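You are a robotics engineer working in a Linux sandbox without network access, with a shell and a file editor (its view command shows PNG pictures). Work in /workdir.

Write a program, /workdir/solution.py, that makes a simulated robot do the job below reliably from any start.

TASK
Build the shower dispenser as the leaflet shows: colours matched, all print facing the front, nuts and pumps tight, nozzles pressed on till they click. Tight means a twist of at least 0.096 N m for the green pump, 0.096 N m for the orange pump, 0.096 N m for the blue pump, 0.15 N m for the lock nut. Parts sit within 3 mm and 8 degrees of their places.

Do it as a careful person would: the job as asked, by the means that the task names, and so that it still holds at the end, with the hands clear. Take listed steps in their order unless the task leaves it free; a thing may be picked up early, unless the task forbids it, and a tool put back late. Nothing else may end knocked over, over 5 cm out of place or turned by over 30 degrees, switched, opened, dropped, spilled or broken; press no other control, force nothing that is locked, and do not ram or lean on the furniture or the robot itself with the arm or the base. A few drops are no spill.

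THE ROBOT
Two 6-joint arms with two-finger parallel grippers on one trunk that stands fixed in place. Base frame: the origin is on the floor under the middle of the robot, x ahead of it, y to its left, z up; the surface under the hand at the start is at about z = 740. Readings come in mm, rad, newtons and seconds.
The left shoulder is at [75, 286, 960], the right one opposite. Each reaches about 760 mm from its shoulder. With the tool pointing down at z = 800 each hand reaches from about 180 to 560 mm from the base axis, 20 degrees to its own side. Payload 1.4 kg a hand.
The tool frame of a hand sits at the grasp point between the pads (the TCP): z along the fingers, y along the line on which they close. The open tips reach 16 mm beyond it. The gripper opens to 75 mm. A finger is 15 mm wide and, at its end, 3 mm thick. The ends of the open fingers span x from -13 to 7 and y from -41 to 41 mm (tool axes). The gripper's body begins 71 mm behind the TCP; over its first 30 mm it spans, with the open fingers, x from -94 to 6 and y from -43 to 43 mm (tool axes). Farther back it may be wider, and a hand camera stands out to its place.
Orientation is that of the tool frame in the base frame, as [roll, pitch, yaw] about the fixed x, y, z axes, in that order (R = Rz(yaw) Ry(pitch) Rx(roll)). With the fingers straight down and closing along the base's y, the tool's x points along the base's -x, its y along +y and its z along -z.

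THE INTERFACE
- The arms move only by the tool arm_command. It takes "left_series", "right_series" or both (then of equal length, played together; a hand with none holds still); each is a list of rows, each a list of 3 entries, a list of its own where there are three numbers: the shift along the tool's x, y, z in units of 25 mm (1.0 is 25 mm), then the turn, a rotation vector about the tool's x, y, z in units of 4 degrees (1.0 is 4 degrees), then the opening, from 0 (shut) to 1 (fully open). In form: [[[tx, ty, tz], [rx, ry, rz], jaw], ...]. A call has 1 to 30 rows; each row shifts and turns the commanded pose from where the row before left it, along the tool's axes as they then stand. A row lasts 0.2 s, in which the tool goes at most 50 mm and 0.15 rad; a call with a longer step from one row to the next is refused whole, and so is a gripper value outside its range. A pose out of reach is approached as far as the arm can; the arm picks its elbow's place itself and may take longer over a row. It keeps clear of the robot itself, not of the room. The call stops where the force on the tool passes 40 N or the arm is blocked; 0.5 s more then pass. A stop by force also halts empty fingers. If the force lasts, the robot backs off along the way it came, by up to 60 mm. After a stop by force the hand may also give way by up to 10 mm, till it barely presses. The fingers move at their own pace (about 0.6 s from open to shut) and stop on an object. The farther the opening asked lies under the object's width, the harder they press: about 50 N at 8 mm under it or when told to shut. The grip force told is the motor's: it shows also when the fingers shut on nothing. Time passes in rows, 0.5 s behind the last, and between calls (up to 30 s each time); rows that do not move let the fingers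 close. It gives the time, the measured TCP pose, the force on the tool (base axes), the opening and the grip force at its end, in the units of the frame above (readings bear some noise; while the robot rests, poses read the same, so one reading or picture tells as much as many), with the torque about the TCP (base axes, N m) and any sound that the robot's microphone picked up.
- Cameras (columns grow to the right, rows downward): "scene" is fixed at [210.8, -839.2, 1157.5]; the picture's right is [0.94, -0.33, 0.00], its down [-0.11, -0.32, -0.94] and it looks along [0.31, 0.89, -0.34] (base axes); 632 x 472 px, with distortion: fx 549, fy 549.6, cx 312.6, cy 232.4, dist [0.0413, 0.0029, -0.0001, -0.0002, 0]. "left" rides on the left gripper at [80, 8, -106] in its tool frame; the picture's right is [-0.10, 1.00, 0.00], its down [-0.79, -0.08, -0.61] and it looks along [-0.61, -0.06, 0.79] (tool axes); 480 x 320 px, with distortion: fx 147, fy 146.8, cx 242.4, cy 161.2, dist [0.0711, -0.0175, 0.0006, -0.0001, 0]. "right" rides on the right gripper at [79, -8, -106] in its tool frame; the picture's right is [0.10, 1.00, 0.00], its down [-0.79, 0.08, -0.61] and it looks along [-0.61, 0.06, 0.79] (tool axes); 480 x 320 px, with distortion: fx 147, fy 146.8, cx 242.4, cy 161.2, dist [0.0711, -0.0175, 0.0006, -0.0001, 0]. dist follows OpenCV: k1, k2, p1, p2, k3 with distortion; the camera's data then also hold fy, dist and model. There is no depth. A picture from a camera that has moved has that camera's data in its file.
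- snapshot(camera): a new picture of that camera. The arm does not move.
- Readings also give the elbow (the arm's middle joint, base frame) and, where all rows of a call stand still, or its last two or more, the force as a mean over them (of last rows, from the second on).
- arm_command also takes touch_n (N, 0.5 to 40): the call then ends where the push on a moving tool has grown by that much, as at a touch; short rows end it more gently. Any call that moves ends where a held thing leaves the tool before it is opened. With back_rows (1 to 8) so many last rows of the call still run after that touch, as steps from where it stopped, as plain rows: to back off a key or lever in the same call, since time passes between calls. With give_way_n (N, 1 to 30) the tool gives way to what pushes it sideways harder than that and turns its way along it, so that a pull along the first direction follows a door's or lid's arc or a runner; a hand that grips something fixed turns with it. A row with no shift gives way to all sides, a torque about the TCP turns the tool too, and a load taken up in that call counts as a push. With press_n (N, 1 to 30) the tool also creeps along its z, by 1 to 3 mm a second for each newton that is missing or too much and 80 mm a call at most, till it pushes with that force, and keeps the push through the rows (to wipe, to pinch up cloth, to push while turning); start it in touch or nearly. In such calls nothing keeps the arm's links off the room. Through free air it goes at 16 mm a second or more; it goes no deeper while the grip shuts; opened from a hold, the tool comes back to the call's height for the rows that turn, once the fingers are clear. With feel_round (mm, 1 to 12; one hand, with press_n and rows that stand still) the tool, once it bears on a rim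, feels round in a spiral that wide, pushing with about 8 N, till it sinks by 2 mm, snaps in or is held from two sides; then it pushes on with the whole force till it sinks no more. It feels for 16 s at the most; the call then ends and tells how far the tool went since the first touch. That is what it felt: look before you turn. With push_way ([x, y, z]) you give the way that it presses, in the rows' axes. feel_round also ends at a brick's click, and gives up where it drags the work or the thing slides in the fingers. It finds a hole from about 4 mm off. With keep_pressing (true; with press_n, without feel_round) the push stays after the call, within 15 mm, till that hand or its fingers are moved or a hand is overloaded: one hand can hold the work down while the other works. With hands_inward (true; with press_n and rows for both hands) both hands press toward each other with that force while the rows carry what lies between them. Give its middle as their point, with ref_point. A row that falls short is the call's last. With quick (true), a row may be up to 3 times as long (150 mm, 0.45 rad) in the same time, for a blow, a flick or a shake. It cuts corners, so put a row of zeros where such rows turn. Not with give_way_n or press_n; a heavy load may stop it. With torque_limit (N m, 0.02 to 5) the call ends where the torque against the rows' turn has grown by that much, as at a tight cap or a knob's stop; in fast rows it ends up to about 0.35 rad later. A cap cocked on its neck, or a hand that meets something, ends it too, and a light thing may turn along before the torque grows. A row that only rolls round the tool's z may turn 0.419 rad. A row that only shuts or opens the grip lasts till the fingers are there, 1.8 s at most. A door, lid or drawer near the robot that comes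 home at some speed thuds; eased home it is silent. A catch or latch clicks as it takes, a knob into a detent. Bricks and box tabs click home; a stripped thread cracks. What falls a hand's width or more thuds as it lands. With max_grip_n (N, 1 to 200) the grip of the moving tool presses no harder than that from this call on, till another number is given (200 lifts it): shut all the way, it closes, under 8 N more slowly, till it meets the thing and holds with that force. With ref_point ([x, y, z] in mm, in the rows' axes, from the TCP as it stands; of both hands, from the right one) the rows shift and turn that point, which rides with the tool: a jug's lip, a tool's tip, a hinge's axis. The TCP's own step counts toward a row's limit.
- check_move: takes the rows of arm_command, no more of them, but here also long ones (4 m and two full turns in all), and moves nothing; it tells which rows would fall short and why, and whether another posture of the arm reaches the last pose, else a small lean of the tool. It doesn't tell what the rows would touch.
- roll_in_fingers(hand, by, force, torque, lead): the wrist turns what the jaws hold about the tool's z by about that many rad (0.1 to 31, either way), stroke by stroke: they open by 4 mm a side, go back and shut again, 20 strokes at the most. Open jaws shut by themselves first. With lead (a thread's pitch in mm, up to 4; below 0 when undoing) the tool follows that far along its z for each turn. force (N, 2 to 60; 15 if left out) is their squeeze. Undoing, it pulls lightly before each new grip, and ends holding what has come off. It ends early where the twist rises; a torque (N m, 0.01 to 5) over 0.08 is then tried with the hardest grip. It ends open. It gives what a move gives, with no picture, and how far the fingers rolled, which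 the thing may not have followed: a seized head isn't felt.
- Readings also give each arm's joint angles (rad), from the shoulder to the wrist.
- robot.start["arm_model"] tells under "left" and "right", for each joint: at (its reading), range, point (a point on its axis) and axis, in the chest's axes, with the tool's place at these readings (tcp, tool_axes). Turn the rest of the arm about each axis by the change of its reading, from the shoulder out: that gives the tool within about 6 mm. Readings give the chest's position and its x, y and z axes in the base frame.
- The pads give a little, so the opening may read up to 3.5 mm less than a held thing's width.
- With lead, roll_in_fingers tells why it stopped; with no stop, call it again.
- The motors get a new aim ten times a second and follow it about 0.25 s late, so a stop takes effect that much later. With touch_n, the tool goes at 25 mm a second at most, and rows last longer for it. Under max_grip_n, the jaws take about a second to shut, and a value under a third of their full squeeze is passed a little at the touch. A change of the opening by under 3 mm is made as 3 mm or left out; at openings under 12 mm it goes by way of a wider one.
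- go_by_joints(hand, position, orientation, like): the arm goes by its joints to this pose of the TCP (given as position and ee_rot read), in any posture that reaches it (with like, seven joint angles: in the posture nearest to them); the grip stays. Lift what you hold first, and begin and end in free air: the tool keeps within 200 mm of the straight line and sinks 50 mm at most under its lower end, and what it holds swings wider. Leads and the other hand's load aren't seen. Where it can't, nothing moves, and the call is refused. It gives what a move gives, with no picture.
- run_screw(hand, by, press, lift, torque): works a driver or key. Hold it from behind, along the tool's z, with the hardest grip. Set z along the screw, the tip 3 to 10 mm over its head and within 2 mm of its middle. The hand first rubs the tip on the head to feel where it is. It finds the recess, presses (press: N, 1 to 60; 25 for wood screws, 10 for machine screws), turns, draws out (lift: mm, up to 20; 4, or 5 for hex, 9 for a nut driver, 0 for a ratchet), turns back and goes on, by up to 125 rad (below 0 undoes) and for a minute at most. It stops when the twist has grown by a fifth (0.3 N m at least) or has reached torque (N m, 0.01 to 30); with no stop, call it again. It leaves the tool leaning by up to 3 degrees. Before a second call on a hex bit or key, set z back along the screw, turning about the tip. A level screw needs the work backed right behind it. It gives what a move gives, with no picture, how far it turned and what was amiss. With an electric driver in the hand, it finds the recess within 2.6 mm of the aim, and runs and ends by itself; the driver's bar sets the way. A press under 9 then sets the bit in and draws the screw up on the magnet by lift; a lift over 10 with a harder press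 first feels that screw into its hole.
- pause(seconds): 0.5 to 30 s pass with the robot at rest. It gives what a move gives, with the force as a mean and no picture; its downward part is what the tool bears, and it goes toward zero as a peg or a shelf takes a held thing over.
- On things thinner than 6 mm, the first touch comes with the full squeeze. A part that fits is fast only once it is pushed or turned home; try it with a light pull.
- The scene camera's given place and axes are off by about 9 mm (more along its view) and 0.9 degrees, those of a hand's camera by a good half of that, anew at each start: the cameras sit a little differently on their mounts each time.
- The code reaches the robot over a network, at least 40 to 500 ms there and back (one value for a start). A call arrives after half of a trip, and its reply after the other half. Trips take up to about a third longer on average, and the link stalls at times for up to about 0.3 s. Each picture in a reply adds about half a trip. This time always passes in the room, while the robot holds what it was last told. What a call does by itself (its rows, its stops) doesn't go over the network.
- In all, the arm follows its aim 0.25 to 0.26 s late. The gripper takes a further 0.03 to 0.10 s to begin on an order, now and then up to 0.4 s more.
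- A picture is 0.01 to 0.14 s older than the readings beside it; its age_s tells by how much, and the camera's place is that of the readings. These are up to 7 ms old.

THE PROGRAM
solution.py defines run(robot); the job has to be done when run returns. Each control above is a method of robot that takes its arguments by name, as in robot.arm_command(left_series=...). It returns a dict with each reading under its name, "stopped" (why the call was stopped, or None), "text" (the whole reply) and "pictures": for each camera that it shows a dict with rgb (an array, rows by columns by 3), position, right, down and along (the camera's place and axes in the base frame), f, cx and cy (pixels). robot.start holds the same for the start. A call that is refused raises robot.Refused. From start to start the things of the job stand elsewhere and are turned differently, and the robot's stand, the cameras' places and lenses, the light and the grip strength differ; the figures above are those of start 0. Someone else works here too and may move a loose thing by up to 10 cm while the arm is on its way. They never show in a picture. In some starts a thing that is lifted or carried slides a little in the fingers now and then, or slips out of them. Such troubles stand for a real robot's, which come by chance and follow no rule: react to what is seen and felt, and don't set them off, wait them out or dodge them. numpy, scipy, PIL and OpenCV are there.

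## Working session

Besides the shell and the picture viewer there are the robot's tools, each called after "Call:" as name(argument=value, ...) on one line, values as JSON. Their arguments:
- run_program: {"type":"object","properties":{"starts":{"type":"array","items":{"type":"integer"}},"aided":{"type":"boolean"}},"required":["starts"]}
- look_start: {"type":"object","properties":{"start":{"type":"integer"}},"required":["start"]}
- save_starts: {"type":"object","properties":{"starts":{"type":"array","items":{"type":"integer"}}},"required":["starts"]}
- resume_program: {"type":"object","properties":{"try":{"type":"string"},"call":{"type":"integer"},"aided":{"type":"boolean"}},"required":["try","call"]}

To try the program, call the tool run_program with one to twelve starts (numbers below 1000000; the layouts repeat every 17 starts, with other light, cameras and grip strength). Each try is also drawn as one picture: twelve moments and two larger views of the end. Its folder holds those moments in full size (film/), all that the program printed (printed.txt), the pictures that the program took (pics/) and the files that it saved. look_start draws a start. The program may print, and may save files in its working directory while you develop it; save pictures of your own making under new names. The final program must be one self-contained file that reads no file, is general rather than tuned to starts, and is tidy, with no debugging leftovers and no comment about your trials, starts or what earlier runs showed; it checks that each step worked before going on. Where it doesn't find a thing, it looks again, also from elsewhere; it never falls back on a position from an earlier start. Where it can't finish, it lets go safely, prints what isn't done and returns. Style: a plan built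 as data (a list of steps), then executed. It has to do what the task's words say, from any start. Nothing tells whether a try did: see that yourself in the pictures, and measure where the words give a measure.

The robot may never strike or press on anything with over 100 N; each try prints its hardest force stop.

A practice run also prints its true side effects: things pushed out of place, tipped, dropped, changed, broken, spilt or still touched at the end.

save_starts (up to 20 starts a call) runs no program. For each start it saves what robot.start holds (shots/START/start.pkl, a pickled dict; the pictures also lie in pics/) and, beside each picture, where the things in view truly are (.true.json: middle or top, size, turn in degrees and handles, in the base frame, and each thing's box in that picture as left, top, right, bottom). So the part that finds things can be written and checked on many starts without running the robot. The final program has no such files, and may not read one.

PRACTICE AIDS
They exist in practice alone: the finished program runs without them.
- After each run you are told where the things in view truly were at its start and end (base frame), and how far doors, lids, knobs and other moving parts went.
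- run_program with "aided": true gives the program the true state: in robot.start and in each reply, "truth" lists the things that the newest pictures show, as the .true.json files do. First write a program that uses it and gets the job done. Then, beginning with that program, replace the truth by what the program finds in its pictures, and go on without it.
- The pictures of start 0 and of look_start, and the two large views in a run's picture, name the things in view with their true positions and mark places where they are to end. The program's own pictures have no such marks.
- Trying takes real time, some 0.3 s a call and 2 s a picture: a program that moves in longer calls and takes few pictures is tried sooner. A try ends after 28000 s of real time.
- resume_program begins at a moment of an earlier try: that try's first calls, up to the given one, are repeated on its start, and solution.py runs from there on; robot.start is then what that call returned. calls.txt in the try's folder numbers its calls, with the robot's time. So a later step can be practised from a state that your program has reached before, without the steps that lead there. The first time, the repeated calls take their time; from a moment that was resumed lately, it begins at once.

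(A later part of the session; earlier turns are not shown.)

```bash
cd /workdir; wc -l src/*.py; cat src/a_base.py src/b_shape.py src/c_kin.py src/d_things.py
```

```text
   117 src/a_base.py
   134 src/b_shape.py
    73 src/c_kin.py
   239 src/d_things.py
    71 src/e_arm.py
   174 src/f_picture.py
   335 src/g_map.py
    96 src/h_space.py
   159 src/i_rig.py
   106 src/j_carry.py
   135 src/k_find.py
   220 src/l_hands.py
   127 src/m_slide.py
    83 src/n_screw.py
   113 src/o_job.py
  2182 total
import contextlib
import functools
import itertools
from collections import defaultdict, namedtuple

import cv2
import numpy as np
from scipy.spatial import ConvexHull
from scipy.spatial.transform import Rotation

cv2.setNumThreads(1)

TABLE = 740.0
DEG = np.pi / 180
X, Y, Z = np.eye(3)
COLOURS = ("green", "orange", "blue")
PAINTS = ("table", "steel", "white", "black", "wood") + COLOURS
SHADES = np.array([(1.13, 1, 0.72), (1.02, 1, 0.92), (1.02, 1, 0.92), (1, 1, 1), (1.45, 1, 0.52),
                   (0.5, 1, 0.5), (2.1, 1, 0.28), (0.55, 1, 1.6)])      # red, green and blue of each paint


class Trouble(Exception):
    """A step did not go as planned."""


class NoGrasp(Trouble):
    """No chain of grasps takes a thing to where it is wanted."""


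# ---------------------------------------------------------------- poses
# Poses are 4 x 4 matrices in mm; most helpers also take whole arrays of them.

def norm(vector):
    return np.linalg.norm(vector, axis=-1)


def unit(vector):
    return vector / (norm(vector)[..., None] + 1e-12)


def wrap(angle):
    return (angle + np.pi) % (2 * np.pi) - np.pi


def turn(vector):
    """The rotation matrix of a rotation vector."""
    vector = np.asarray(vector, float)
    return Rotation.from_rotvec(vector.reshape(-1, 3)).as_matrix().reshape(vector.shape[:-1] + (3, 3))


def turn_of(matrix):
    """The rotation vector of a rotation matrix or a pose."""
    flat = np.array(matrix[..., :3, :3]).reshape(-1, 3, 3)
    return Rotation.from_matrix(flat).as_rotvec().reshape(matrix.shape[:-2] + (3,))


def about(axis, angle):
    return turn(np.asarray(angle, float)[..., None] * axis)


def frame(position=(0, 0, 0), rotation=np.eye(3)):
    pose = np.zeros(np.broadcast_shapes(np.shape(position)[:-1], rotation.shape[:-2]) + (4, 4))
    pose[..., :3, :3], pose[..., :3, 3], pose[..., 3, 3] = rotation, position, 1
    return pose


def spun(axis, degrees):
    return frame(rotation=about(axis, np.asarray(degrees) * DEG))


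def inverse(pose):
    back = pose[..., :3, :3].swapaxes(-1, -2)
    return frame(-(back @ pose[..., :3, 3:])[..., 0], back)


def apply(pose, points):
    points = np.asarray(points, float)
    if points.ndim == 1:
        return pose[..., :3, :3] @ points + pose[..., :3, 3]
    return points @ pose[..., :3, :3].swapaxes(-1, -2) + pose[..., None, :3, 3]


def nudged(pose, step):
    """The pose shifted by step[:3] and turned about its own origin by step[3:], in outer axes."""
    return frame(pose[..., :3, 3] + step[..., :3], turn(step[..., 3:]) @ pose[..., :3, :3])


def shifted(pose, shift):
    return frame(pose[..., :3, 3] + shift, pose[..., :3, :3])


def step_between(start, end):
    rotation = end[..., :3, :3] @ start[..., :3, :3].swapaxes(-1, -2)
    return np.concatenate([end[..., :3, 3] - start[..., :3, 3], turn_of(rotation)], -1)


def between(start, end, shares):
    return nudged(start, np.asarray(shares)[..., None] * step_between(start, end))


def yaw_of(pose):
    return np.arctan2(pose[..., 1, 0], pose[..., 0, 0])


def tilt_of(pose):
    return np.arccos(np.clip(pose[..., 2, 2], -1, 1))


def lever(offset):
    """Turns a small step about one point into the same step about a point at this offset."""
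    matrix = np.eye(6)
    matrix[:3, 3:] = np.cross(np.eye(3), offset).T
    return matrix


def grid(*axes):
    return np.stack(np.meshgrid(*axes, indexing="ij"), -1).reshape(-1, len(axes))


# ---------------------------------------------------------------- shapes

class Solid:
    """The convex hull of some points, in one paint; only drawn ones have edges to look for."""

    def __init__(self, points, paint, drawn=True):
        hull = ConvexHull(points)
        self.paint, self.drawn = paint, drawn
        self.corners = hull.points[hull.vertices]
        self.planes = np.unique(hull.equations.round(5), axis=0)
        self.centre = (hull.min_bound + hull.max_bound) / 2
        self.radius = norm(self.corners - self.centre).max()
        self.triangles = hull.points[hull.simplices]
        normals = hull.equations[:, :3]
        self.edges = np.array([
            [*hull.points[np.delete(hull.simplices[face], k)], normals[face], normals[other]]
            for face, others in enumerate(hull.neighbors) for k, other in enumerate(others)
            if face < other and normals[face] @ normals[other] < 0.9999])

    def skin(self, spacing):
        """Points all over the surface, about this far apart."""
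        points = [self.corners]
        for a, b, c in self.triangles:
            count = int(max(norm(b - a), norm(c - a)) / spacing * 1.5) + 2
            shares = grid(*[np.linspace(0, 1, count)] * 2)
            points.append(a + shares[shares.sum(1) < 1.001] @ [b - a, c - a])
        points = np.vstack(points)
        return points[np.unique((points / spacing).round(), axis=0, return_index=True)[1]]


def outline(width, depth, rounding, count=16):
    """Corners of a rectangle with rounded corners."""
    angles = (np.arange(count) + 0.5) * 2 * np.pi / count
    round_ = np.c_[np.cos(angles), np.sin(angles)]
    return np.sign(round_) * [width / 2 - rounding, depth / 2 - rounding] + 1.01 * rounding * round_


def block(paint, x, y, z, width, depth, rounding=0.0, bevel=(0, 0), drawn=True):
    """An upright prism from z[0] to z[1]; bevel rounds its foot and its top."""
    points = []
    for height, sign, size in zip(z, (1, -1), bevel):
        for inset, rise in ((size, 0), (0.3 * size, 0.3 * size), (0, size)):
            edge = outline(width - 2 * inset, depth - 2 * inset, max(rounding - inset, 0))
            points += [[x + a, y + b, height + sign * rise] for a, b in edge]
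    return Solid(np.unique(points, axis=0), paint, drawn)


def rod(paint, x, y, z, diameter, bevel=(0, 0), drawn=True):
    return block(paint, x, y, z, diameter, diameter, diameter / 2, bevel, drawn)


def drum(paint, z, diameter):
    """A coarse rod, for marks."""
    return Solid([[x, y, height] for x, y in outline(diameter, diameter, diameter / 2, 8) for height in z], paint)


def loop(points, z):
    """A closed line on an upward face, in the form of a solid's edges."""
    points = np.c_[points, np.full(len(points), z)]
    return np.array([[a, b, Z, Z] for a, b in zip(points, np.roll(points, 1, 0))])


def rim(x, y, z, diameter):
    return loop(outline(diameter, diameter, diameter / 2) + [x, y], z)


def subdivide(start, end, counts):
    """So many points evenly along each line, with the number of the line that each lies on."""
    line = np.repeat(np.arange(len(start)), counts)
    shares = (np.arange(len(line)) - (np.cumsum(counts) - counts)[line] + 0.5) / counts[line]
    return start[line] + (end - start)[line] * shares[:, None], line


class Shape:
    """Convex solids, with the rims of holes in them and ridges, which show as bright lines."""
    EDGE, RIM, RIDGE = range(3)

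    def __init__(self, solids, rims=(), ridges=()):
        self.solids = solids
        self.corners = np.vstack([solid.corners for solid in solids])
        self.middle = (self.corners.min(0) + self.corners.max(0)) / 2
        self.radius = norm(self.corners - self.middle).max()
        self.centres = np.array([solid.centre for solid in solids])
        self.radii = np.array([solid.radius for solid in solids])
        self.paints = np.array([PAINTS.index(solid.paint) for solid in solids])
        groups = [solid.edges for solid in solids if solid.drawn], rims, ridges
        self.edges = np.vstack([np.zeros((0, 4, 3)), *itertools.chain(*groups)])
        self.styles = np.repeat(np.arange(3), [sum(map(len, group)) for group in groups])

    def cast(self, origin, rays):
        """Distance along each unit ray to this shape, and the paint that it meets."""
        depth, paint = np.full(len(rays), np.inf), np.zeros(len(rays), int)
        to_centre = self.centres - origin
        reach = np.sqrt(np.maximum((to_centre ** 2).sum(1) - self.radii ** 2, 0))
        near = rays @ to_centre.T >= np.where(reach > 0, reach, -np.inf)
        for k in np.flatnonzero(near.any(0)):
            rows, planes = np.flatnonzero(near[:, k]), self.solids[k].planes
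            slope = rays[rows] @ planes[:, :3].T
            slope[slope == 0] = 1e-12
            cross = -(planes[:, :3] @ origin + planes[:, 3]) / slope
            enter = np.where(slope < 0, cross, -np.inf).max(1)
            leave = np.where(slope > 0, cross, np.inf).min(1)
            hit = (enter < leave) & (enter > 0) & (enter < depth[rows])
            depth[rows[hit]], paint[rows[hit]] = enter[hit], self.paints[k]
        return depth, paint

    def lines(self, eye):
        """Ends and style of the lines that may show from the eye: contours, creases, rims and ridges."""
        start, end, first, second = self.edges.transpose(1, 0, 2)
        faces = [((eye - start) * normal).sum(1) > 0 for normal in (first, second)]
        sharp = ((first * second).sum(1) < 0.5) | (self.styles != self.EDGE)
        keep = (faces[0] != faces[1]) | (sharp & faces[0])
        return start[keep], end[keep], self.styles[keep]


class Mark:
    """A box or a drum of one paint, with pairs of probes across its edges."""
    LEVELS = np.array([0.12, 0.35, 0.8])

    def __init__(self, solid, share=1.0, holes=()):
        self.paint, self.centre, self.share = solid.paint, solid.centre, share
        size = np.sort(np.ptp(solid.corners, axis=0))
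        start, end, *faces = solid.edges.transpose(1, 0, 2)
        counts = np.ceil(norm(end - start) / max(size[2] / 8, size[1] / 2)).astype(int)
        self.points, line = subdivide(start, end, counts)
        self.faces, self.lengths = np.array(faces)[:, line], (norm(end - start) / counts)[line]
        outward = unit(self.faces.sum(0)) * min(size[1] / 2, 25)
        for (x, y, z, diameter), way in itertools.product(holes, (X, Y, -X, -Y)):
            self.points = np.vstack([self.points, [x, y, z] + way * diameter / 2])
            self.faces = np.concatenate([self.faces, [[Z], [-Z]]], 1)
            self.lengths, outward = np.r_[self.lengths, diameter * 0.8], np.vstack([outward, -way * 9])
        self.probes = self.points + np.multiply.outer(np.outer([-1, 1], self.LEVELS), outward)


# ---------------------------------------------------------------- kinematics
# Joint angles here are yaw, three pitches, the wrist's bend and its roll, alike for both arms.

SHOULDER, UPPER_ARM, FOREARM, WRIST = 20.0, 264.0, np.array([245.0, 0, 60.0]), 74.0
TCP = np.array([44.0, 0, 166.3])
DOWN = np.diag([-1.0, 1, -1])
LOWEST = np.array([-2.4, -1.53, -1.15, -3.1, -1.53, -2.05])
HIGHEST = np.array([2.4, 2.05, 1.48, -0.04, 1.53, 2.05])
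HOME = np.array([0.0, -0.12, 0.22, -0.35, 0, 0])
STIFFNESS = np.array([80.0, 80, 80, 10, 10, 10])     # N m for each rad
FRICTION = np.array([3, 9.5, 8, 5.5, 4.5, 5.5]) / 1000   # rad by which a joint trails its aim


def aimed(position, heading, pitch=0.0, roll=0.0):
    """A tool pose that leans towards a heading; the camera lies behind it, unless rolled. In degrees."""
    return frame(position) @ spun(Z, heading) @ spun(Y, -np.asarray(pitch)) @ spun(Z, roll) @ frame(rotation=DOWN)


def chain(root, q):
    """The tool's pose, and a point on each joint's axis with that axis."""
    yaw = about(Z, q[..., 0])
    upper, fore, wrist = (yaw @ about(Y, q[..., 1:k].sum(-1)) for k in (2, 3, 4))
    bend = wrist @ about(X, q[..., 4])
    tool = bend @ about(Z, q[..., 5]) @ DOWN
    links = [root + 0 * yaw[..., 0], yaw[..., 0] * SHOULDER, upper[..., 2] * UPPER_ARM,
             fore @ FOREARM, wrist[..., 2] * -WRIST, 0 * yaw[..., 0]]
    points = np.cumsum(np.stack(links, -2), -2)
    axes = np.stack([yaw[..., 2], *[yaw[..., 1]] * 3, wrist[..., 0], bend[..., 2]], -2)
    return frame(points[..., 5, :] + tool @ TCP, tool), points, axes


def joints_for(root, pose):
    """Joint angles that give the tool this pose; out of reach, the elbow's is beyond its range."""
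    x, y, z = np.moveaxis(apply(pose, -TCP) - root, -1, 0)
    yaw = np.arctan2(y, x)
    hand = about(Z, -yaw) @ pose[..., :3, :3] @ DOWN
    pitch = np.arctan2(hand[..., 0, 2], hand[..., 2, 2])
    bend = -np.arcsin(np.clip(hand[..., 1, 2], -1, 1))
    roll = np.arctan2(hand[..., 1, 0], hand[..., 1, 1])
    out, up = np.hypot(x, y) - SHOULDER + WRIST * np.sin(pitch), z + WRIST * np.cos(pitch)
    span = np.hypot(out, up)
    corner = (UPPER_ARM ** 2 + span ** 2 - FOREARM @ FOREARM) / (2 * UPPER_ARM * span)
    upper = np.arctan2(out, up) - np.arccos(np.clip(corner, -1, 1))
    fore = np.arctan2(out - UPPER_ARM * np.sin(upper), up - UPPER_ARM * np.cos(upper))
    fore = (fore - np.arctan2(FOREARM[0], FOREARM[2]) + 2) % (2 * np.pi) - 2
    return np.stack([yaw, upper, fore - upper, pitch - fore, bend, roll], -1)


def leeway(q):
    """How far each set of joint angles stays inside the joints' ranges."""
    return np.minimum(q - LOWEST, HIGHEST - q).min(-1)


def weight_torques(root, q):
    """Roughly what the arm's own weight puts on each joint, in N m."""
    tool, points, axes = chain(root, q)
    middles = (points[..., 1:4, :] + points[..., 2:5, :]) / 2
    centres = [*np.moveaxis(middles, -2, 0), apply(tool, [-36, 0, -120])]
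    torques = np.zeros(q.shape)
    for centre, newtons, joints in zip(centres, (13, 10, 4.5, 11), (2, 3, 4, 6)):
        moments = (np.cross(centre[..., None, :] - points, -Z * newtons / 1000) * axes).sum(-1)
        torques[..., :joints] += moments[..., :joints]
    return torques


def load_torques(root, q, wrench, point=None):
    """The joint torques with which the tool exerts a force (N) at a point, and a torque (N m)."""
    tool, points, axes = chain(root, q)
    point = tool[..., :3, 3] if point is None else point
    arms = (point[..., None, :] - points) / 1000
    return ((np.cross(arms, wrench[..., None, :3]) + wrench[..., None, 3:]) * axes).sum(-1)


# ---------------------------------------------------------------- the things
# Each has its origin in the middle of its foot, and its front towards its own -y.

POCKETS = dict(zip(COLOURS, (-62.0, 0.0, 62.0)))
POSTS = (-106.0, 106.0)
ROW, SLOT_ROW = 8.0, -33.0
FLOOR, SLOT_TOP, POCKET_TOP, POST_TOP, STUD_TOP = 5.6, 15.0, 25.4, 113.6, 131.2

PAD = np.array([-1.0, 0, 9])    # the middle of the fingers' ends, in the tool's frame
ALL_ROUND = np.arange(0, 360, 15)
Grasp = namedtuple("Grasp", "pose width cost")

# A thing's shape may fit in several turns, its twins. The sign tells which is the true one: probes on a face
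# and beside them, the face's normal, a test of their colours, and from how far that can be told.
Sign = namedtuple("Sign", "twins inner outer normal test reach")
SURE = 0.8      # the lead in votes that settles it; one near, square look gives one vote


class Kind(Shape):
    """A shape with its marks (patches of one paint that give it away), its ways of resting and its grasps."""

    def __init__(self, solids, marks, rests, grasps=(), weight=0.0, round_=False, sign=None, least=0.45, faces_us=False,
                 **lines):
        super().__init__(solids, **lines)
        self.marks, self.rests, self.grasps = marks, rests, grasps
        self.weight, self.round, self.sign, self.least, self.faces_us = weight, round_, sign, least, faces_us
        self.parks = [pose for pose in rests if apply(pose, self.corners)[:, 2].min() < TABLE + 1]


def rest(height, axis=Z, degrees=0):
    return frame((0, 0, TABLE + height)) @ spun(axis, degrees)


def pinches(tips, width, headings, pitches, best=10, cost=0.0):
    """Grasps that lean about the closing line, with the fingers' lowest corners at the point given."""
    heading, pitch = grid(headings, pitches).T
    rise = 7 * np.cos(pitch * DEG) + np.maximum(8 * np.sin(pitch * DEG), -3 * np.sin(pitch * DEG))
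    poses = aimed(tips + np.outer(rise, Z), heading, pitch) @ frame(-PAD)
    return [Grasp(pose, width, cost + abs(lean - best) / 60) for pose, lean in zip(poses, pitch)]


def pinches_lying(rest_, points, height, width, pitches=(-32, -25, -10, 10, 30, 45, 51)):
    """Grasps of a thing that lies on its side: across its axis, at these points of it, this high over the table."""
    heading = np.arctan2(rest_[1, 2], rest_[0, 2]) / DEG
    return [grasp._replace(pose=inverse(rest_) @ grasp.pose) for x, y, _ in apply(rest_, points)
            for grasp in pinches((x, y, TABLE + height), width, (heading, heading + 180), pitches, cost=1.5)]


def on_axis(*heights):
    return np.outer(heights, Z)


def on_front(y, across, up):
    return np.insert(grid(across, up), 1, y, axis=1)


def is_printed(colour, share, inner, outer):
    """From -1 to 1: whether the inner probes have lost this share of the colour that the outer ones have."""
    plain, inner, outer = (np.log(rgb) - np.log(rgb).mean() for rgb in (SHADES[PAINTS.index(colour)], inner + 2, outer + 2))
    inner, outer = np.array([inner, outer]) @ plain / (plain @ plain)
    return np.clip(2.5 * (outer - inner) / max(outer, 0.4) / share - 1.25, -1, 1)


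def is_closed(inner, outer):
    """From -1 to 1: whether the inner colour is as bright as the outer one."""
    return np.clip((0.3 - abs(np.log((inner.mean() + 4) / (outer.mean() + 4)))) / 0.2, -1, 1)


def stand_kind():
    solids, ridges = [block("steel", 0, 0, (0, FLOOR), 240, 88)], []
    for x in POCKETS.values():
        solids.append(block("black", x, SLOT_ROW, (FLOOR, SLOT_TOP), 57, 11))
        ridges.append(loop(np.array([[1, 1], [-1, 1], [-1, -1], [1, -1]]) * 25.25 + [x, ROW], POCKET_TOP))
        for side in (-25.25, 25.25):
            solids += [block("steel", x + side, ROW, (FLOOR, POCKET_TOP), 2.5, 53, drawn=False),
                       block("steel", x, ROW + side, (FLOOR, POCKET_TOP), 53, 2.5, drawn=False)]
    for x in POSTS:
        solids += [rod("steel", x, ROW, (FLOOR, POST_TOP), 13.8), rod("steel", x, ROW, (POST_TOP - 1, STUD_TOP), 7.8, (0, 1))]
    marks = [Mark(block("grey", 0, 0, (0, 8), 240, 88)), Mark(block("black", 0, SLOT_ROW, (5, 14), 181, 11), 0.3)]
    grasps = [grasp for x in (-31, 31) for grasp in pinches((x, ROW, 10), 14, (90, -90), range(-20, 60, 10))]
    return Kind(solids, marks, [rest(0)], grasps, weight=9.0, ridges=ridges)


def flask_kind(colour):
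    solids = [block(colour, 0, 0, (0, 102.8), 46, 46, 5, (3, 4)), rod(colour, 0, 0, (102, 130), 22.9)]
    marks = [Mark(block(colour, 0, 0, (1, 102), 44, 44)), Mark(drum(colour, (104, 130), 23), 0.3)]
    grasps = pinches((0, 0, 108), 22.9, ALL_ROUND, (-42, -25, 0, 15, 25, 35, 50, 60, 70, 80), best=20)
    across = np.linspace(-13, 13, 5)
    sign = Sign(spun(Z, (0, 90, 180, 270)), on_front(-23, across, np.linspace(40, 84, 8)),
                on_front(-23, across, (18, 26, 96)), -Y, functools.partial(is_printed, colour, 0.9), 700)
    return Kind(solids, marks, [rest(0), rest(23, X, 90)], grasps, weight=0.6, sign=sign, rims=[rim(0, 0, 130, 17)])


def plate_kind(colour):
    twins = np.array([np.eye(4), spun(Z, 180), *[frame(28 * Z) @ spun(axis, 180) for axis in (X, Y)]])
    flat = rest(1.9, X, -90)
    grasps = pinches((0, 0, 16), 49.2, (90,), (-35, -20, 0, 10, 20, 30, 45, 50, 55), best=45)
    grasps += pinches((0, 0, 16), 3.8, (0,), (-20, 0, 20, 40), cost=0.5)
    grasps += pinches_lying(flat, on_axis(23), 1.0, 49.2)
    grasps = [grasp._replace(pose=twin @ grasp.pose) for twin in twins for grasp in grasps]
    across = np.linspace(-19, 19, 20)
    sign = Sign(twins, on_front(-1.9, across, (17, 18.7, 20.3, 22)), on_front(-1.9, across[::2], (8, 12)), -Y,
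                functools.partial(is_printed, colour, 0.5), 280)
    return Kind([block(colour, 0, 0, (0, 28), 49.2, 3.8)], [Mark(block(colour, 0, 0, (5, 28), 49.2, 3.8))],
                [rest(4), rest(0), flat, flat @ twins[1]], grasps, sign=sign)


def bar_kind():
    holes = [(x, 0, 6, 26) for x in POCKETS.values()]
    rims = [rim(*hole) for hole in holes] + [rim(x, 0, 6, 9) for x in POSTS]
    marks = [Mark(block("grey", 0, 0, (0, 6), 240, 40), holes=holes)]
    grasps = [grasp for x, z, cost in ((0, -2.5, 0), (0, 1.5, 2), (-31, 1.5, 3), (31, 1.5, 3), (-85, 1.5, 5), (85, 1.5, 5))
              for grasp in pinches((x, 0, z), 40, (0, 180), range(-10, 60, 10), cost=cost)]
    return Kind([block("black", 0, 0, (0, 6), 240, 40)], marks, [rest(10), rest(0)], grasps, weight=0.5, rims=rims)


def nut_kind():
    twins, lying = np.array([np.eye(4), frame(16 * Z) @ spun(Y, 180)]), rest(10.7, X, 90)
    grasps = pinches((0, 0, 4), 21.4, ALL_ROUND, (-15, 0, 10, 20, 30, 40, 50))
    grasps += [grasp._replace(pose=twins[1] @ grasp.pose) for grasp in pinches((0, 0, 4), 21.4, ALL_ROUND[::2], (0, 30))]
    grasps += [grasp._replace(pose=spun(Z, yaw) @ grasp.pose) for yaw in ALL_ROUND[::3]
               for grasp in pinches_lying(lying, on_axis(2, 14), 5.0, 21.4)]
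    ring = np.c_[outline(2, 2, 1, 8), np.zeros(8)]
    sign = Sign(twins, 1.8 * ring + 16 * Z, 7 * ring + 16 * Z, Z, is_closed, 220)
    return Kind([rod("steel", 0, 0, (0, 16), 21.4, (0, 2))], [Mark(drum("grey", (0, 15), 21))], [rest(0), lying], grasps,
                round_=True, sign=sign, least=0.3)


def pump_kind(colour):
    solids = [rod(colour, 0, 0, (97.3, 114.3), 31.8, (0, 1.5)), rod(colour, 0, 0, (113, 122.4), 15),
              rod("white", 0, 0, (121, 134), 7.2), rod("white", 0, 0, (80, 98), 12), rod("white", 0, 0, (0, 81), 5.2)]
    grasps = pinches((0, 0, 101), 31.8, ALL_ROUND, (-42, -30, 0, 10, 20, 30, 40, 52, 62, 72, 82))
    marks = [Mark(drum(colour, (97, 115), 32)), Mark(drum("grey", (5, 96), 6.5), 0.5)]
    return Kind(solids, marks, [rest(10), rest(2.6, X, 82.2)], grasps, round_=True)


def nozzle_kind(colour):
    solids = [rod(colour, 0, 0, (0, 17.8), 21.2, (0, 1.5)), block(colour, 0, -21, (11, 17), 6.7, 26)]
    marks = [Mark(drum(colour, (0, 18), 21.5)), Mark(block(colour, 0, -24, (11, 17), 6.7, 20), 0.7)]
    headings = [middle + side for middle in (90, -90) for side in range(-30, 31, 15)]
    grasps = pinches((0, 0, 4), 21.2, headings, (-15, 0, 10, 20, 30, 40, 50))
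    turned = rest(17.8, Y, 180)
    grasps += [grasp._replace(pose=inverse(turned) @ grasp.pose)
               for grasp in pinches((0, 0, TABLE + 3), 21.2, (90, -90), (-15, 10, 35), cost=1.5)]
    sides = [rest(10.6, Y, 90 * side) @ spun(Z, 12 * side) for side in (1, -1)]
    grasps += [grasp for side in sides for grasp in pinches_lying(side, on_axis(9, 14) - 11.9 * Y, 2.0, 44.6)]
    return Kind(solids, marks, [rest(0), turned, *sides], grasps)


def rack_kind():
    solids = [block("wood", 0, 0, (0, 4), 180, 62, drawn=False), block("wood", 0, 0, (98.6, 107.4), 180, 39),
              *[block("wood", x, 0, (4, 99), 7.5, 39) for x in (-86, 86)]]
    return Kind(solids, [Mark(block("wood", 0, 0, (0, 107), 180, 42))], [rest(0)])


def holder_kind():
    solids = [block("wood", 0, 0, (0, 4), 240, 24, drawn=False), block("wood", 0, 0, (0, 14), 210, 12, drawn=False)]
    return Kind(solids, [Mark(block("wood", 0, 0, (0, 6), 240, 24))], [rest(0)])


def cradle_kind():
    """The two wooden supports that the bar lies on."""
    supports = [block("wood", x, 0, (0, 13), 14, 62, drawn=False) for x in (-82, 82)]
    return Kind([*supports, block("wood", 0, 0, (0, 4), 164, 14, drawn=False)], [], [rest(0)])


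def leaflet_kind():
    """The slanted board on its foot; its origin is the middle of its lower edge."""
    def prism(paint, *profile):
        return Solid([[x, y, z] for x in (-213, 213) for y, z in profile], paint, drawn=False)

    board = (0, 0), (170, 250), (173, 248), (3, -2)
    return Kind([prism("white", *board, (170, 0))], [Mark(prism("grey", *board))], [rest(0)], faces_us=True)


def hand_solids(side, opening):
    """Fingers, body, and last the camera with its stalk, in the tool's frame."""
    def finger(sign, *sections):
        return Solid([[x, sign * (opening / 2 + y), z] for z, front, back, inner, outer in sections
                      for x in (front, back) for y in (inner, outer)], "black")

    sections = [(16, 7, -4, 0, 3), (-24, 7, -48, 1, 13), (-50, 7, -93, 3, 20), (-71, 7, -94, 3, 20)]
    fingers = [finger(sign, *part) for sign in (-1, 1) for part in (sections[:2], sections[1:])]
    stalk = Solid([[x, 8 * side + y, z + rise] for x, z in ((-20, -108), (80, -118))
                   for y in (-5, 5) for rise in (-5, 5)], "black")
    return [*fingers, block("black", -44, 0, (-88, -71), 100, 86), rod("black", -44, 0, (-195, -88), 62),
            stalk, block("black", 86, 8 * side, (-128, -106), 20, 26)]


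class Thing:
    """A thing of the job, placed in the room, in a hand or on another thing."""

    def __init__(self, name, kind, slot):
        self.name, self.kind, self.slot = name, kind, slot
        self.parent, self.local, self.known = None, frame((400, 0, TABLE)) @ spun(Z, -90), False
        self.votes = np.zeros(len(kind.sign.twins) if kind.sign else 1)     # for each twin being the true one
        self.tried = []     # tool poses at which a hand has reached for it

    @property
    def pose(self):
        return self.local if self.parent is None else self.parent.pose @ self.local

    @property
    def base(self):
        """The thing that it stands on in the end, or itself."""
        return self.parent.base if isinstance(self.parent, Thing) else self

    @property
    def middle(self):
        return apply(self.pose, self.kind.middle)

    @property
    def sure(self):
        """Whether it is known which way round the thing is."""
        return (self.votes[0] - self.votes[1:] > SURE).all()

    def turn_to(self, twin):
        """Takes this twin for the true one."""
        twins = self.kind.sign.twins
        order = np.abs((twins[twin] @ twins)[:, None] - twins).sum((2, 3)).argmin(1)
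        self.local, self.votes = self.local @ twins[twin], self.votes[order]

    def turn_like(self, pose):
        """Takes the twin that lies most like this pose; a round thing on its side gets its own y upward."""
        if self.kind.sign:
            self.turn_to(norm(step_between(pose, self.pose @ self.kind.sign.twins)[:, 3:]).argmin())
        if self.kind.round and abs(self.pose[2, 2]) < 0.95:
            self.local = self.local @ frame(rotation=about(Z, np.arctan2(-self.pose[2, 0], self.pose[2, 1])))


def make_things(first_slot):
    kinds = {"stand": stand_kind(), "bar": bar_kind(), "first nut": nut_kind(), "second nut": nut_kind(),
             "rack": rack_kind(), "holder": holder_kind(), "cradle": cradle_kind(), "leaflet": leaflet_kind()}
    for colour in COLOURS:
        kinds |= {f"{colour} flask": flask_kind(colour), f"{colour} nameplate": plate_kind(colour),
                  f"{colour} pump": pump_kind(colour), f"{colour} nozzle": nozzle_kind(colour)}
    return {name: Thing(name, kind, first_slot + 6 * k + np.arange(6)) for k, (name, kind) in enumerate(kinds.items())}
```

```bash
cd /workdir; cat src/e_arm.py src/f_picture.py
```

```text
# ---------------------------------------------------------------- an arm and how it truly lies

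SAG = np.array([0, 0.0008, 0.0008, 0.008, 0.003, 0])
ARM_SPREAD = np.array([[0.008, 0.01, 0.01, 0.04, 0.022, 0.042],    # joint offsets
                       [0, 0.0006, 0.0006, 0.003, 0.002, 0],       # sag for each N m
                       [0.0012, 0.0015, 0.002, 0.003, 0.002, 0.002],   # what changes with the posture
                       [2.5, 3, 3, 0.004, 0.007, 0.002],           # the place of its root
                       [4, 4.5, 4.5, 0.006, 0.006, 0.004]])        # the camera on its mount
WOBBLE = 2


def camera_pose(data):
    axes = Rotation.from_matrix(np.c_[data["right"], data["down"], data["along"]]).as_matrix()
    return frame(data["position"], axes)


class Arm:
    """One arm: its readings, and the errors that lie between them and the truth."""

    def __init__(self, name, start, first_slot):
        self.name, self.side = name, 1 if name == "left" else -1
        model, chest = start["arm_model"][name], np.array(start["chest position"])
        self.root = chest + [*model["point"][0][:2], model["point"][1][2]]
        self.read(start)
        self.mount = inverse(chain(self.root, self.q)[0]) @ camera_pose(start["pictures"][name])
        self.errors = np.zeros(ARM_SPREAD.shape)
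        self.errors[0, 3], self.errors[3, 4] = 0.03, -0.012
        tool, points, axes = chain(self.root, joints_for(self.root, aimed((340, 160 * self.side, 850), 0)))
        self.swing = np.cross(axes, tool[:3, 3] - points)
        self.slot = first_slot + np.arange(ARM_SPREAD.size)
        self.aim, self.jaw, self.droop = self.q, 1.0, 0.0
        self.resting = HOME + np.eye(6)[0] * 0.8 * self.side
        self.last_look, self.tint = self.q, table_tint(np.asarray(start["pictures"][name]["rgb"]))

    def read(self, reply):
        turned = Rotation.from_euler("xyz", reply[f"{self.name}_ee_rot"]).as_matrix()
        self.q = joints_for(self.root, frame(reply[f"{self.name}_position"], turned))
        self.opening = reply[f"{self.name}_opening"]
        self.wrench = np.r_[reply[f"{self.name}_wrist_force"], reply[f"{self.name}_wrist_torque"]]

    def footing(self, errors):
        """The joints' offsets turn the hand but hardly shift it in the middle of its range."""
        return nudged(frame(self.root - errors[..., 0, :] @ self.swing), errors[..., 3, :]) @ frame(-self.root)

    def bend(self, q, errors):
        return errors[..., 0, :] + (SAG + errors[..., 1, :]) * weight_torques(self.root, q) + errors[..., WOBBLE, :]

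    def tool_at(self, q, errors=None):
        errors = self.errors if errors is None else errors
        return self.footing(errors) @ chain(self.root, q + self.bend(q, errors))[0]

    def camera_at(self, q, errors=None):
        errors = self.errors if errors is None else errors
        return self.tool_at(q, errors) @ nudged(self.mount, errors[..., 4, :])

    def joints_for(self, pose):
        """The readings at which the tool truly has this pose."""
        bent = joints_for(self.root, inverse(self.footing(self.errors)) @ pose)
        return bent - self.bend(bent - self.errors[0], self.errors)

    @property
    def pose(self):
        return self.tool_at(self.q)

    def effects(self, place, q):
        """How each error shifts and turns the tool or the camera, about the room's origin."""
        trials = self.errors + 1e-5 * np.eye(self.errors.size).reshape(-1, *self.errors.shape)
        pose = place(q)
        return lever(-pose[:3, 3]) @ step_between(pose, place(q, trials)).T / 1e-5


# ---------------------------------------------------------------- pictures

HUES = {"table": (0.14, -0.33), "grey": (0.05, -0.13), "wood": (0.31, -0.56),
        "green": (-0.42, -0.54), "orange": (0.56, -0.92), "blue": (-0.33, 0.27)}
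COARSE = 3


def hue_of(rgb):
    logs = np.log(cv2.GaussianBlur(rgb.astype(np.float32), (0, 0), 0.6) + 2)
    return logs[..., ::2] - logs[..., 1:2]


def table_tint(rgb):
    """The gains that give the table its usual hue in this camera."""
    hues, mode = hue_of(rgb).reshape(-1, 2), np.array(HUES["table"])
    for radius in (0.2, 0.12, 0.08, 0.05, 0.05):
        mode = np.median(hues[norm(hues - mode) < radius], 0)
    return np.exp(np.insert(HUES["table"] - mode, 1, 0)).astype(np.float32)


def contrast(first, second):
    """Colour weights that rise from one paint to the other, or zeros where the sign is open."""
    if "black" in (first, second):
        return np.full(3, ((first == "black") - (second == "black")) / 3)
    if first == second or not {first, second} & set(COLOURS):
        return np.zeros(3)
    return unit(unit(SHADES[PAINTS.index(second)]) - unit(SHADES[PAINTS.index(first)]))


CONTRASTS = np.array([[contrast(first, second) for second in PAINTS] for first in PAINTS])


def sample(image, pixels, mode=cv2.INTER_LINEAR, **options):
    count, width = pixels.size // 2, 1024
    flat = np.zeros((count + width - count % width, 2), np.float32)
    flat[:count] = pixels.reshape(-1, 2)
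    values = cv2.remap(image, flat.reshape(-1, width, 2), None, mode, **options)
    return values.reshape(-1, *image.shape[2:])[:count].reshape(pixels.shape[:-1] + image.shape[2:])


class Picture:
    """One picture of a hand's camera, with its lens and the arm's posture at that moment."""

    def __init__(self, data, arm):
        self.arm, self.hand = arm, Shape(hand_solids(arm.side, arm.opening)[:-2])
        self.q = joints_for(arm.root, camera_pose(data) @ inverse(arm.mount))
        self.raw = np.asarray(data["rgb"], np.uint8)
        self.size = np.array(self.raw.shape[1::-1])
        self.focal = np.array([data["f"], data.get("fy", data["f"])])
        self.centre = np.array([data["cx"], data["cy"]])
        self.dist = np.asarray(data.get("dist", np.zeros(5)), float)
        self.likeness = self.sort_paints(self.raw * arm.tint)
        self.place()

    def place(self):
        self.pose, self.tool = self.arm.camera_at(self.q), self.arm.tool_at(self.q)

    def sort_paints(self, rgb):
        """For each paint, how much each pixel looks like it, from -100 to 100."""
        hues = hue_of(rgb)
        gaps = {name: norm(hues - np.float32(hue)) for name, hue in HUES.items()}
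        lead = {name: (np.min([gaps[other] for other in gaps if other != name], 0) - gaps[name]) / 0.08
                for name in gaps}
        lead["orange"] = np.minimum(-0.58 - hues[..., 1], hues[..., 0] - 0.25) / 0.08
        lead["blue"] = (hues[..., 1] - hues[..., 0] + 0.03) / 0.1
        level = np.median(rgb[..., 1][lead["table"] > 0.5]) if (lead["table"] > 0.5).any() else 170
        light = rgb.max(-1) / level
        for colour in (*COLOURS, "wood"):
            lead[colour] = np.minimum(lead[colour], (light - 0.1) / 0.08)
        lead["black"] = (0.42 - light) / 0.15
        lead["grey"] = np.maximum(lead["grey"], (0.15 - light) / 0.08)
        self.gain = self.arm.tint * np.float32(170 / level)
        return {name: (100 * np.clip(value, -1, 1)).astype(np.int8) for name, value in lead.items()}

    def distort(self, flat):
        k1, k2, p1, p2, k3 = self.dist
        x, y = flat[..., 0], flat[..., 1]
        r2 = x * x + y * y
        held = np.minimum(r2, 4.0)
        radial = 1 + held * (k1 + held * (k2 + held * k3))
        return np.stack([x * radial + 2 * p1 * x * y + p2 * (r2 + 2 * x * x),
                         y * radial + p1 * (r2 + 2 * y * y) + 2 * p2 * x * y], -1)

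    def pixels(self, points):
        local = (points - self.pose[:3, 3]) @ self.pose[:3, :3]
        flat = local[..., :2] / np.maximum(local[..., 2:], 1.0)
        flat /= np.maximum(norm(flat)[..., None] / 6, 1)
        return self.distort(flat) * self.focal + self.centre

    def rays(self, pixels):
        flat = seen = (pixels - self.centre) / self.focal
        for _ in range(6):
            flat = flat + seen - self.distort(flat)
        return unit(np.concatenate([flat, np.ones_like(flat[..., :1])], -1)) @ self.pose[:3, :3].T

    def shows(self, pixels, margin=4):
        return ((pixels >= margin) & (pixels <= self.size - 1 - margin)).all(-1)

    def cast(self, pixels, things):
        """What the hand and these things put at these pixels: distance, paint, and whether it is the hand."""
        rays = self.rays(pixels).reshape(-1, 3)
        depth, paint, hand = np.full(len(rays), 5000.0), np.zeros(len(rays), int), np.zeros(len(rays), bool)
        for shape, pose in [(thing.kind, thing.pose) for thing in things] + [(self.hand, self.tool)]:
            far, painted = shape.cast(apply(inverse(pose), self.pose[:3, 3]), rays @ pose[:3, :3])
            nearer = far < depth
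            depth[nearer], paint[nearer], hand[nearer] = far[nearer], painted[nearer], shape is self.hand
        return [value.reshape(pixels.shape[:-1]) for value in (depth, paint, hand)]

    def edge_offsets(self, pixels, normals, contrasts, ridges, reach):
        """Along each normal: where the picture has a line of the kind expected, and how clear it is."""
        steps = np.arange(-np.ceil(3 * reach) - 2.5, np.ceil(3 * reach) + 2.6, 0.5)
        line, along = pixels[:, None] + normals[:, None] * steps[:, None], normals[:, None, ::-1] * [1, -1]
        rgb = self.raw * self.gain
        profile = sum(sample(rgb, line + k * along, borderMode=cv2.BORDER_REPLICATE) for k in (-1, 0, 1)) / 3
        rise = profile[:, 5:-3] - profile[:, 3:-5]
        answer = np.where(contrasts.any(1)[:, None], (rise * contrasts[:, None]).sum(-1), 0.4 * norm(rise))
        answer[ridges] = 0.5 * (profile[:, 4:-4] - (profile[:, 8:] + profile[:, :-8]) / 2)[ridges].mean(-1)
        before, here, after, steps = answer[:, :-2], answer[:, 1:-1], answer[:, 2:], steps[5:-5]
        merit = ((here >= before) & (here > after)) * np.maximum(here, 0) * np.exp(-(steps / reach) ** 2 / 2)
        best = np.arange(len(pixels)), merit.argmax(1)
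        bend = np.minimum(before[best] - 2 * here[best] + after[best], -1e-6)
        offsets = steps[best[1]] + np.clip(0.25 * (before[best] - after[best]) / bend, -0.25, 0.25)
        return offsets, (merit[best] > 0) * here[best] ** 2 / (here[best] ** 2 + 12)


class Backdrop:
    """A picture together with what the hand and the known things hide or explain in it."""

    def __init__(self, picture, things):
        self.picture = picture
        cells = grid(*[np.arange(COARSE // 2, size + COARSE, COARSE) for size in picture.size[::-1]])[:, ::-1]
        depth, paint, _ = picture.cast(cells.reshape(-1, len(np.unique(cells[:, 0])), 2), things)
        self.depth, self.paint = cv2.erode(depth.astype(np.float32), np.ones((3, 3))), paint
        self.maps = {}

    def enlarged(self, coarse):
        width, height = self.picture.size
        return coarse.repeat(COARSE, 0).repeat(COARSE, 1)[:height, :width]

    def open_map(self, paint):
        """A paint's likeness, with zeros where a known thing has that paint."""
        if paint not in self.maps:
            alike = [PAINTS.index(name) for name in (("steel", "white", "black") if paint == "grey" else [paint])]
            taken = cv2.dilate(np.isin(self.paint, alike).astype(np.uint8), np.ones((3, 3)))
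            likeness = self.picture.likeness[paint]
            if paint == "orange":
                wooden = self.enlarged(self.paint == PAINTS.index("wood"))
                likeness = np.where(wooden, np.minimum(likeness, -self.picture.likeness["wood"]), likeness)
            self.maps[paint] = (likeness * self.enlarged(taken == 0)).astype(np.int16)
        return self.maps[paint]

    def paint_at(self, paint, points, distance):
        """From -1 to 1, how much these points look like a paint; zero where that is hidden or explained."""
        pixels = self.picture.pixels(points)
        free = sample(self.depth, pixels / COARSE - 0.33, mode=cv2.INTER_NEAREST) > distance - 12
        return sample(self.open_map(paint), pixels) * free / 100

    def evidence(self, kind, poses):
        """For each pose: how well the marks' outlines agree with the picture, and how much of them is in view."""
        total, eyes = np.zeros((2, len(poses))), apply(inverse(poses), self.picture.pose[:3, 3])
        for mark in kind.marks:
            facing = mark.faces @ eyes.T > (mark.faces * mark.points).sum(-1)[..., None]
            point, pose = np.nonzero(facing[0] != facing[1])
            placed = np.einsum("nij,...nj->...ni", poses[pose, :3, :3], mark.probes[:, :, point], optimize=True)
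            distance = norm(eyes[pose] - mark.points[point])
            inside, outside = self.paint_at(mark.paint, (placed + poses[pose, :3, 3]).astype(np.float32), distance)
            seen = (inside != 0) & (outside != 0)
            weights = mark.lengths[point] * np.minimum(1, 250 / distance) * mark.share
            weights /= np.bincount(pose, mark.lengths[point], len(poses))[pose]
            for row, values in zip(total, (seen * (inside - outside) / 2, seen)):
                row += np.bincount(pose, weights * values.mean(0), len(poses))
        return total
```

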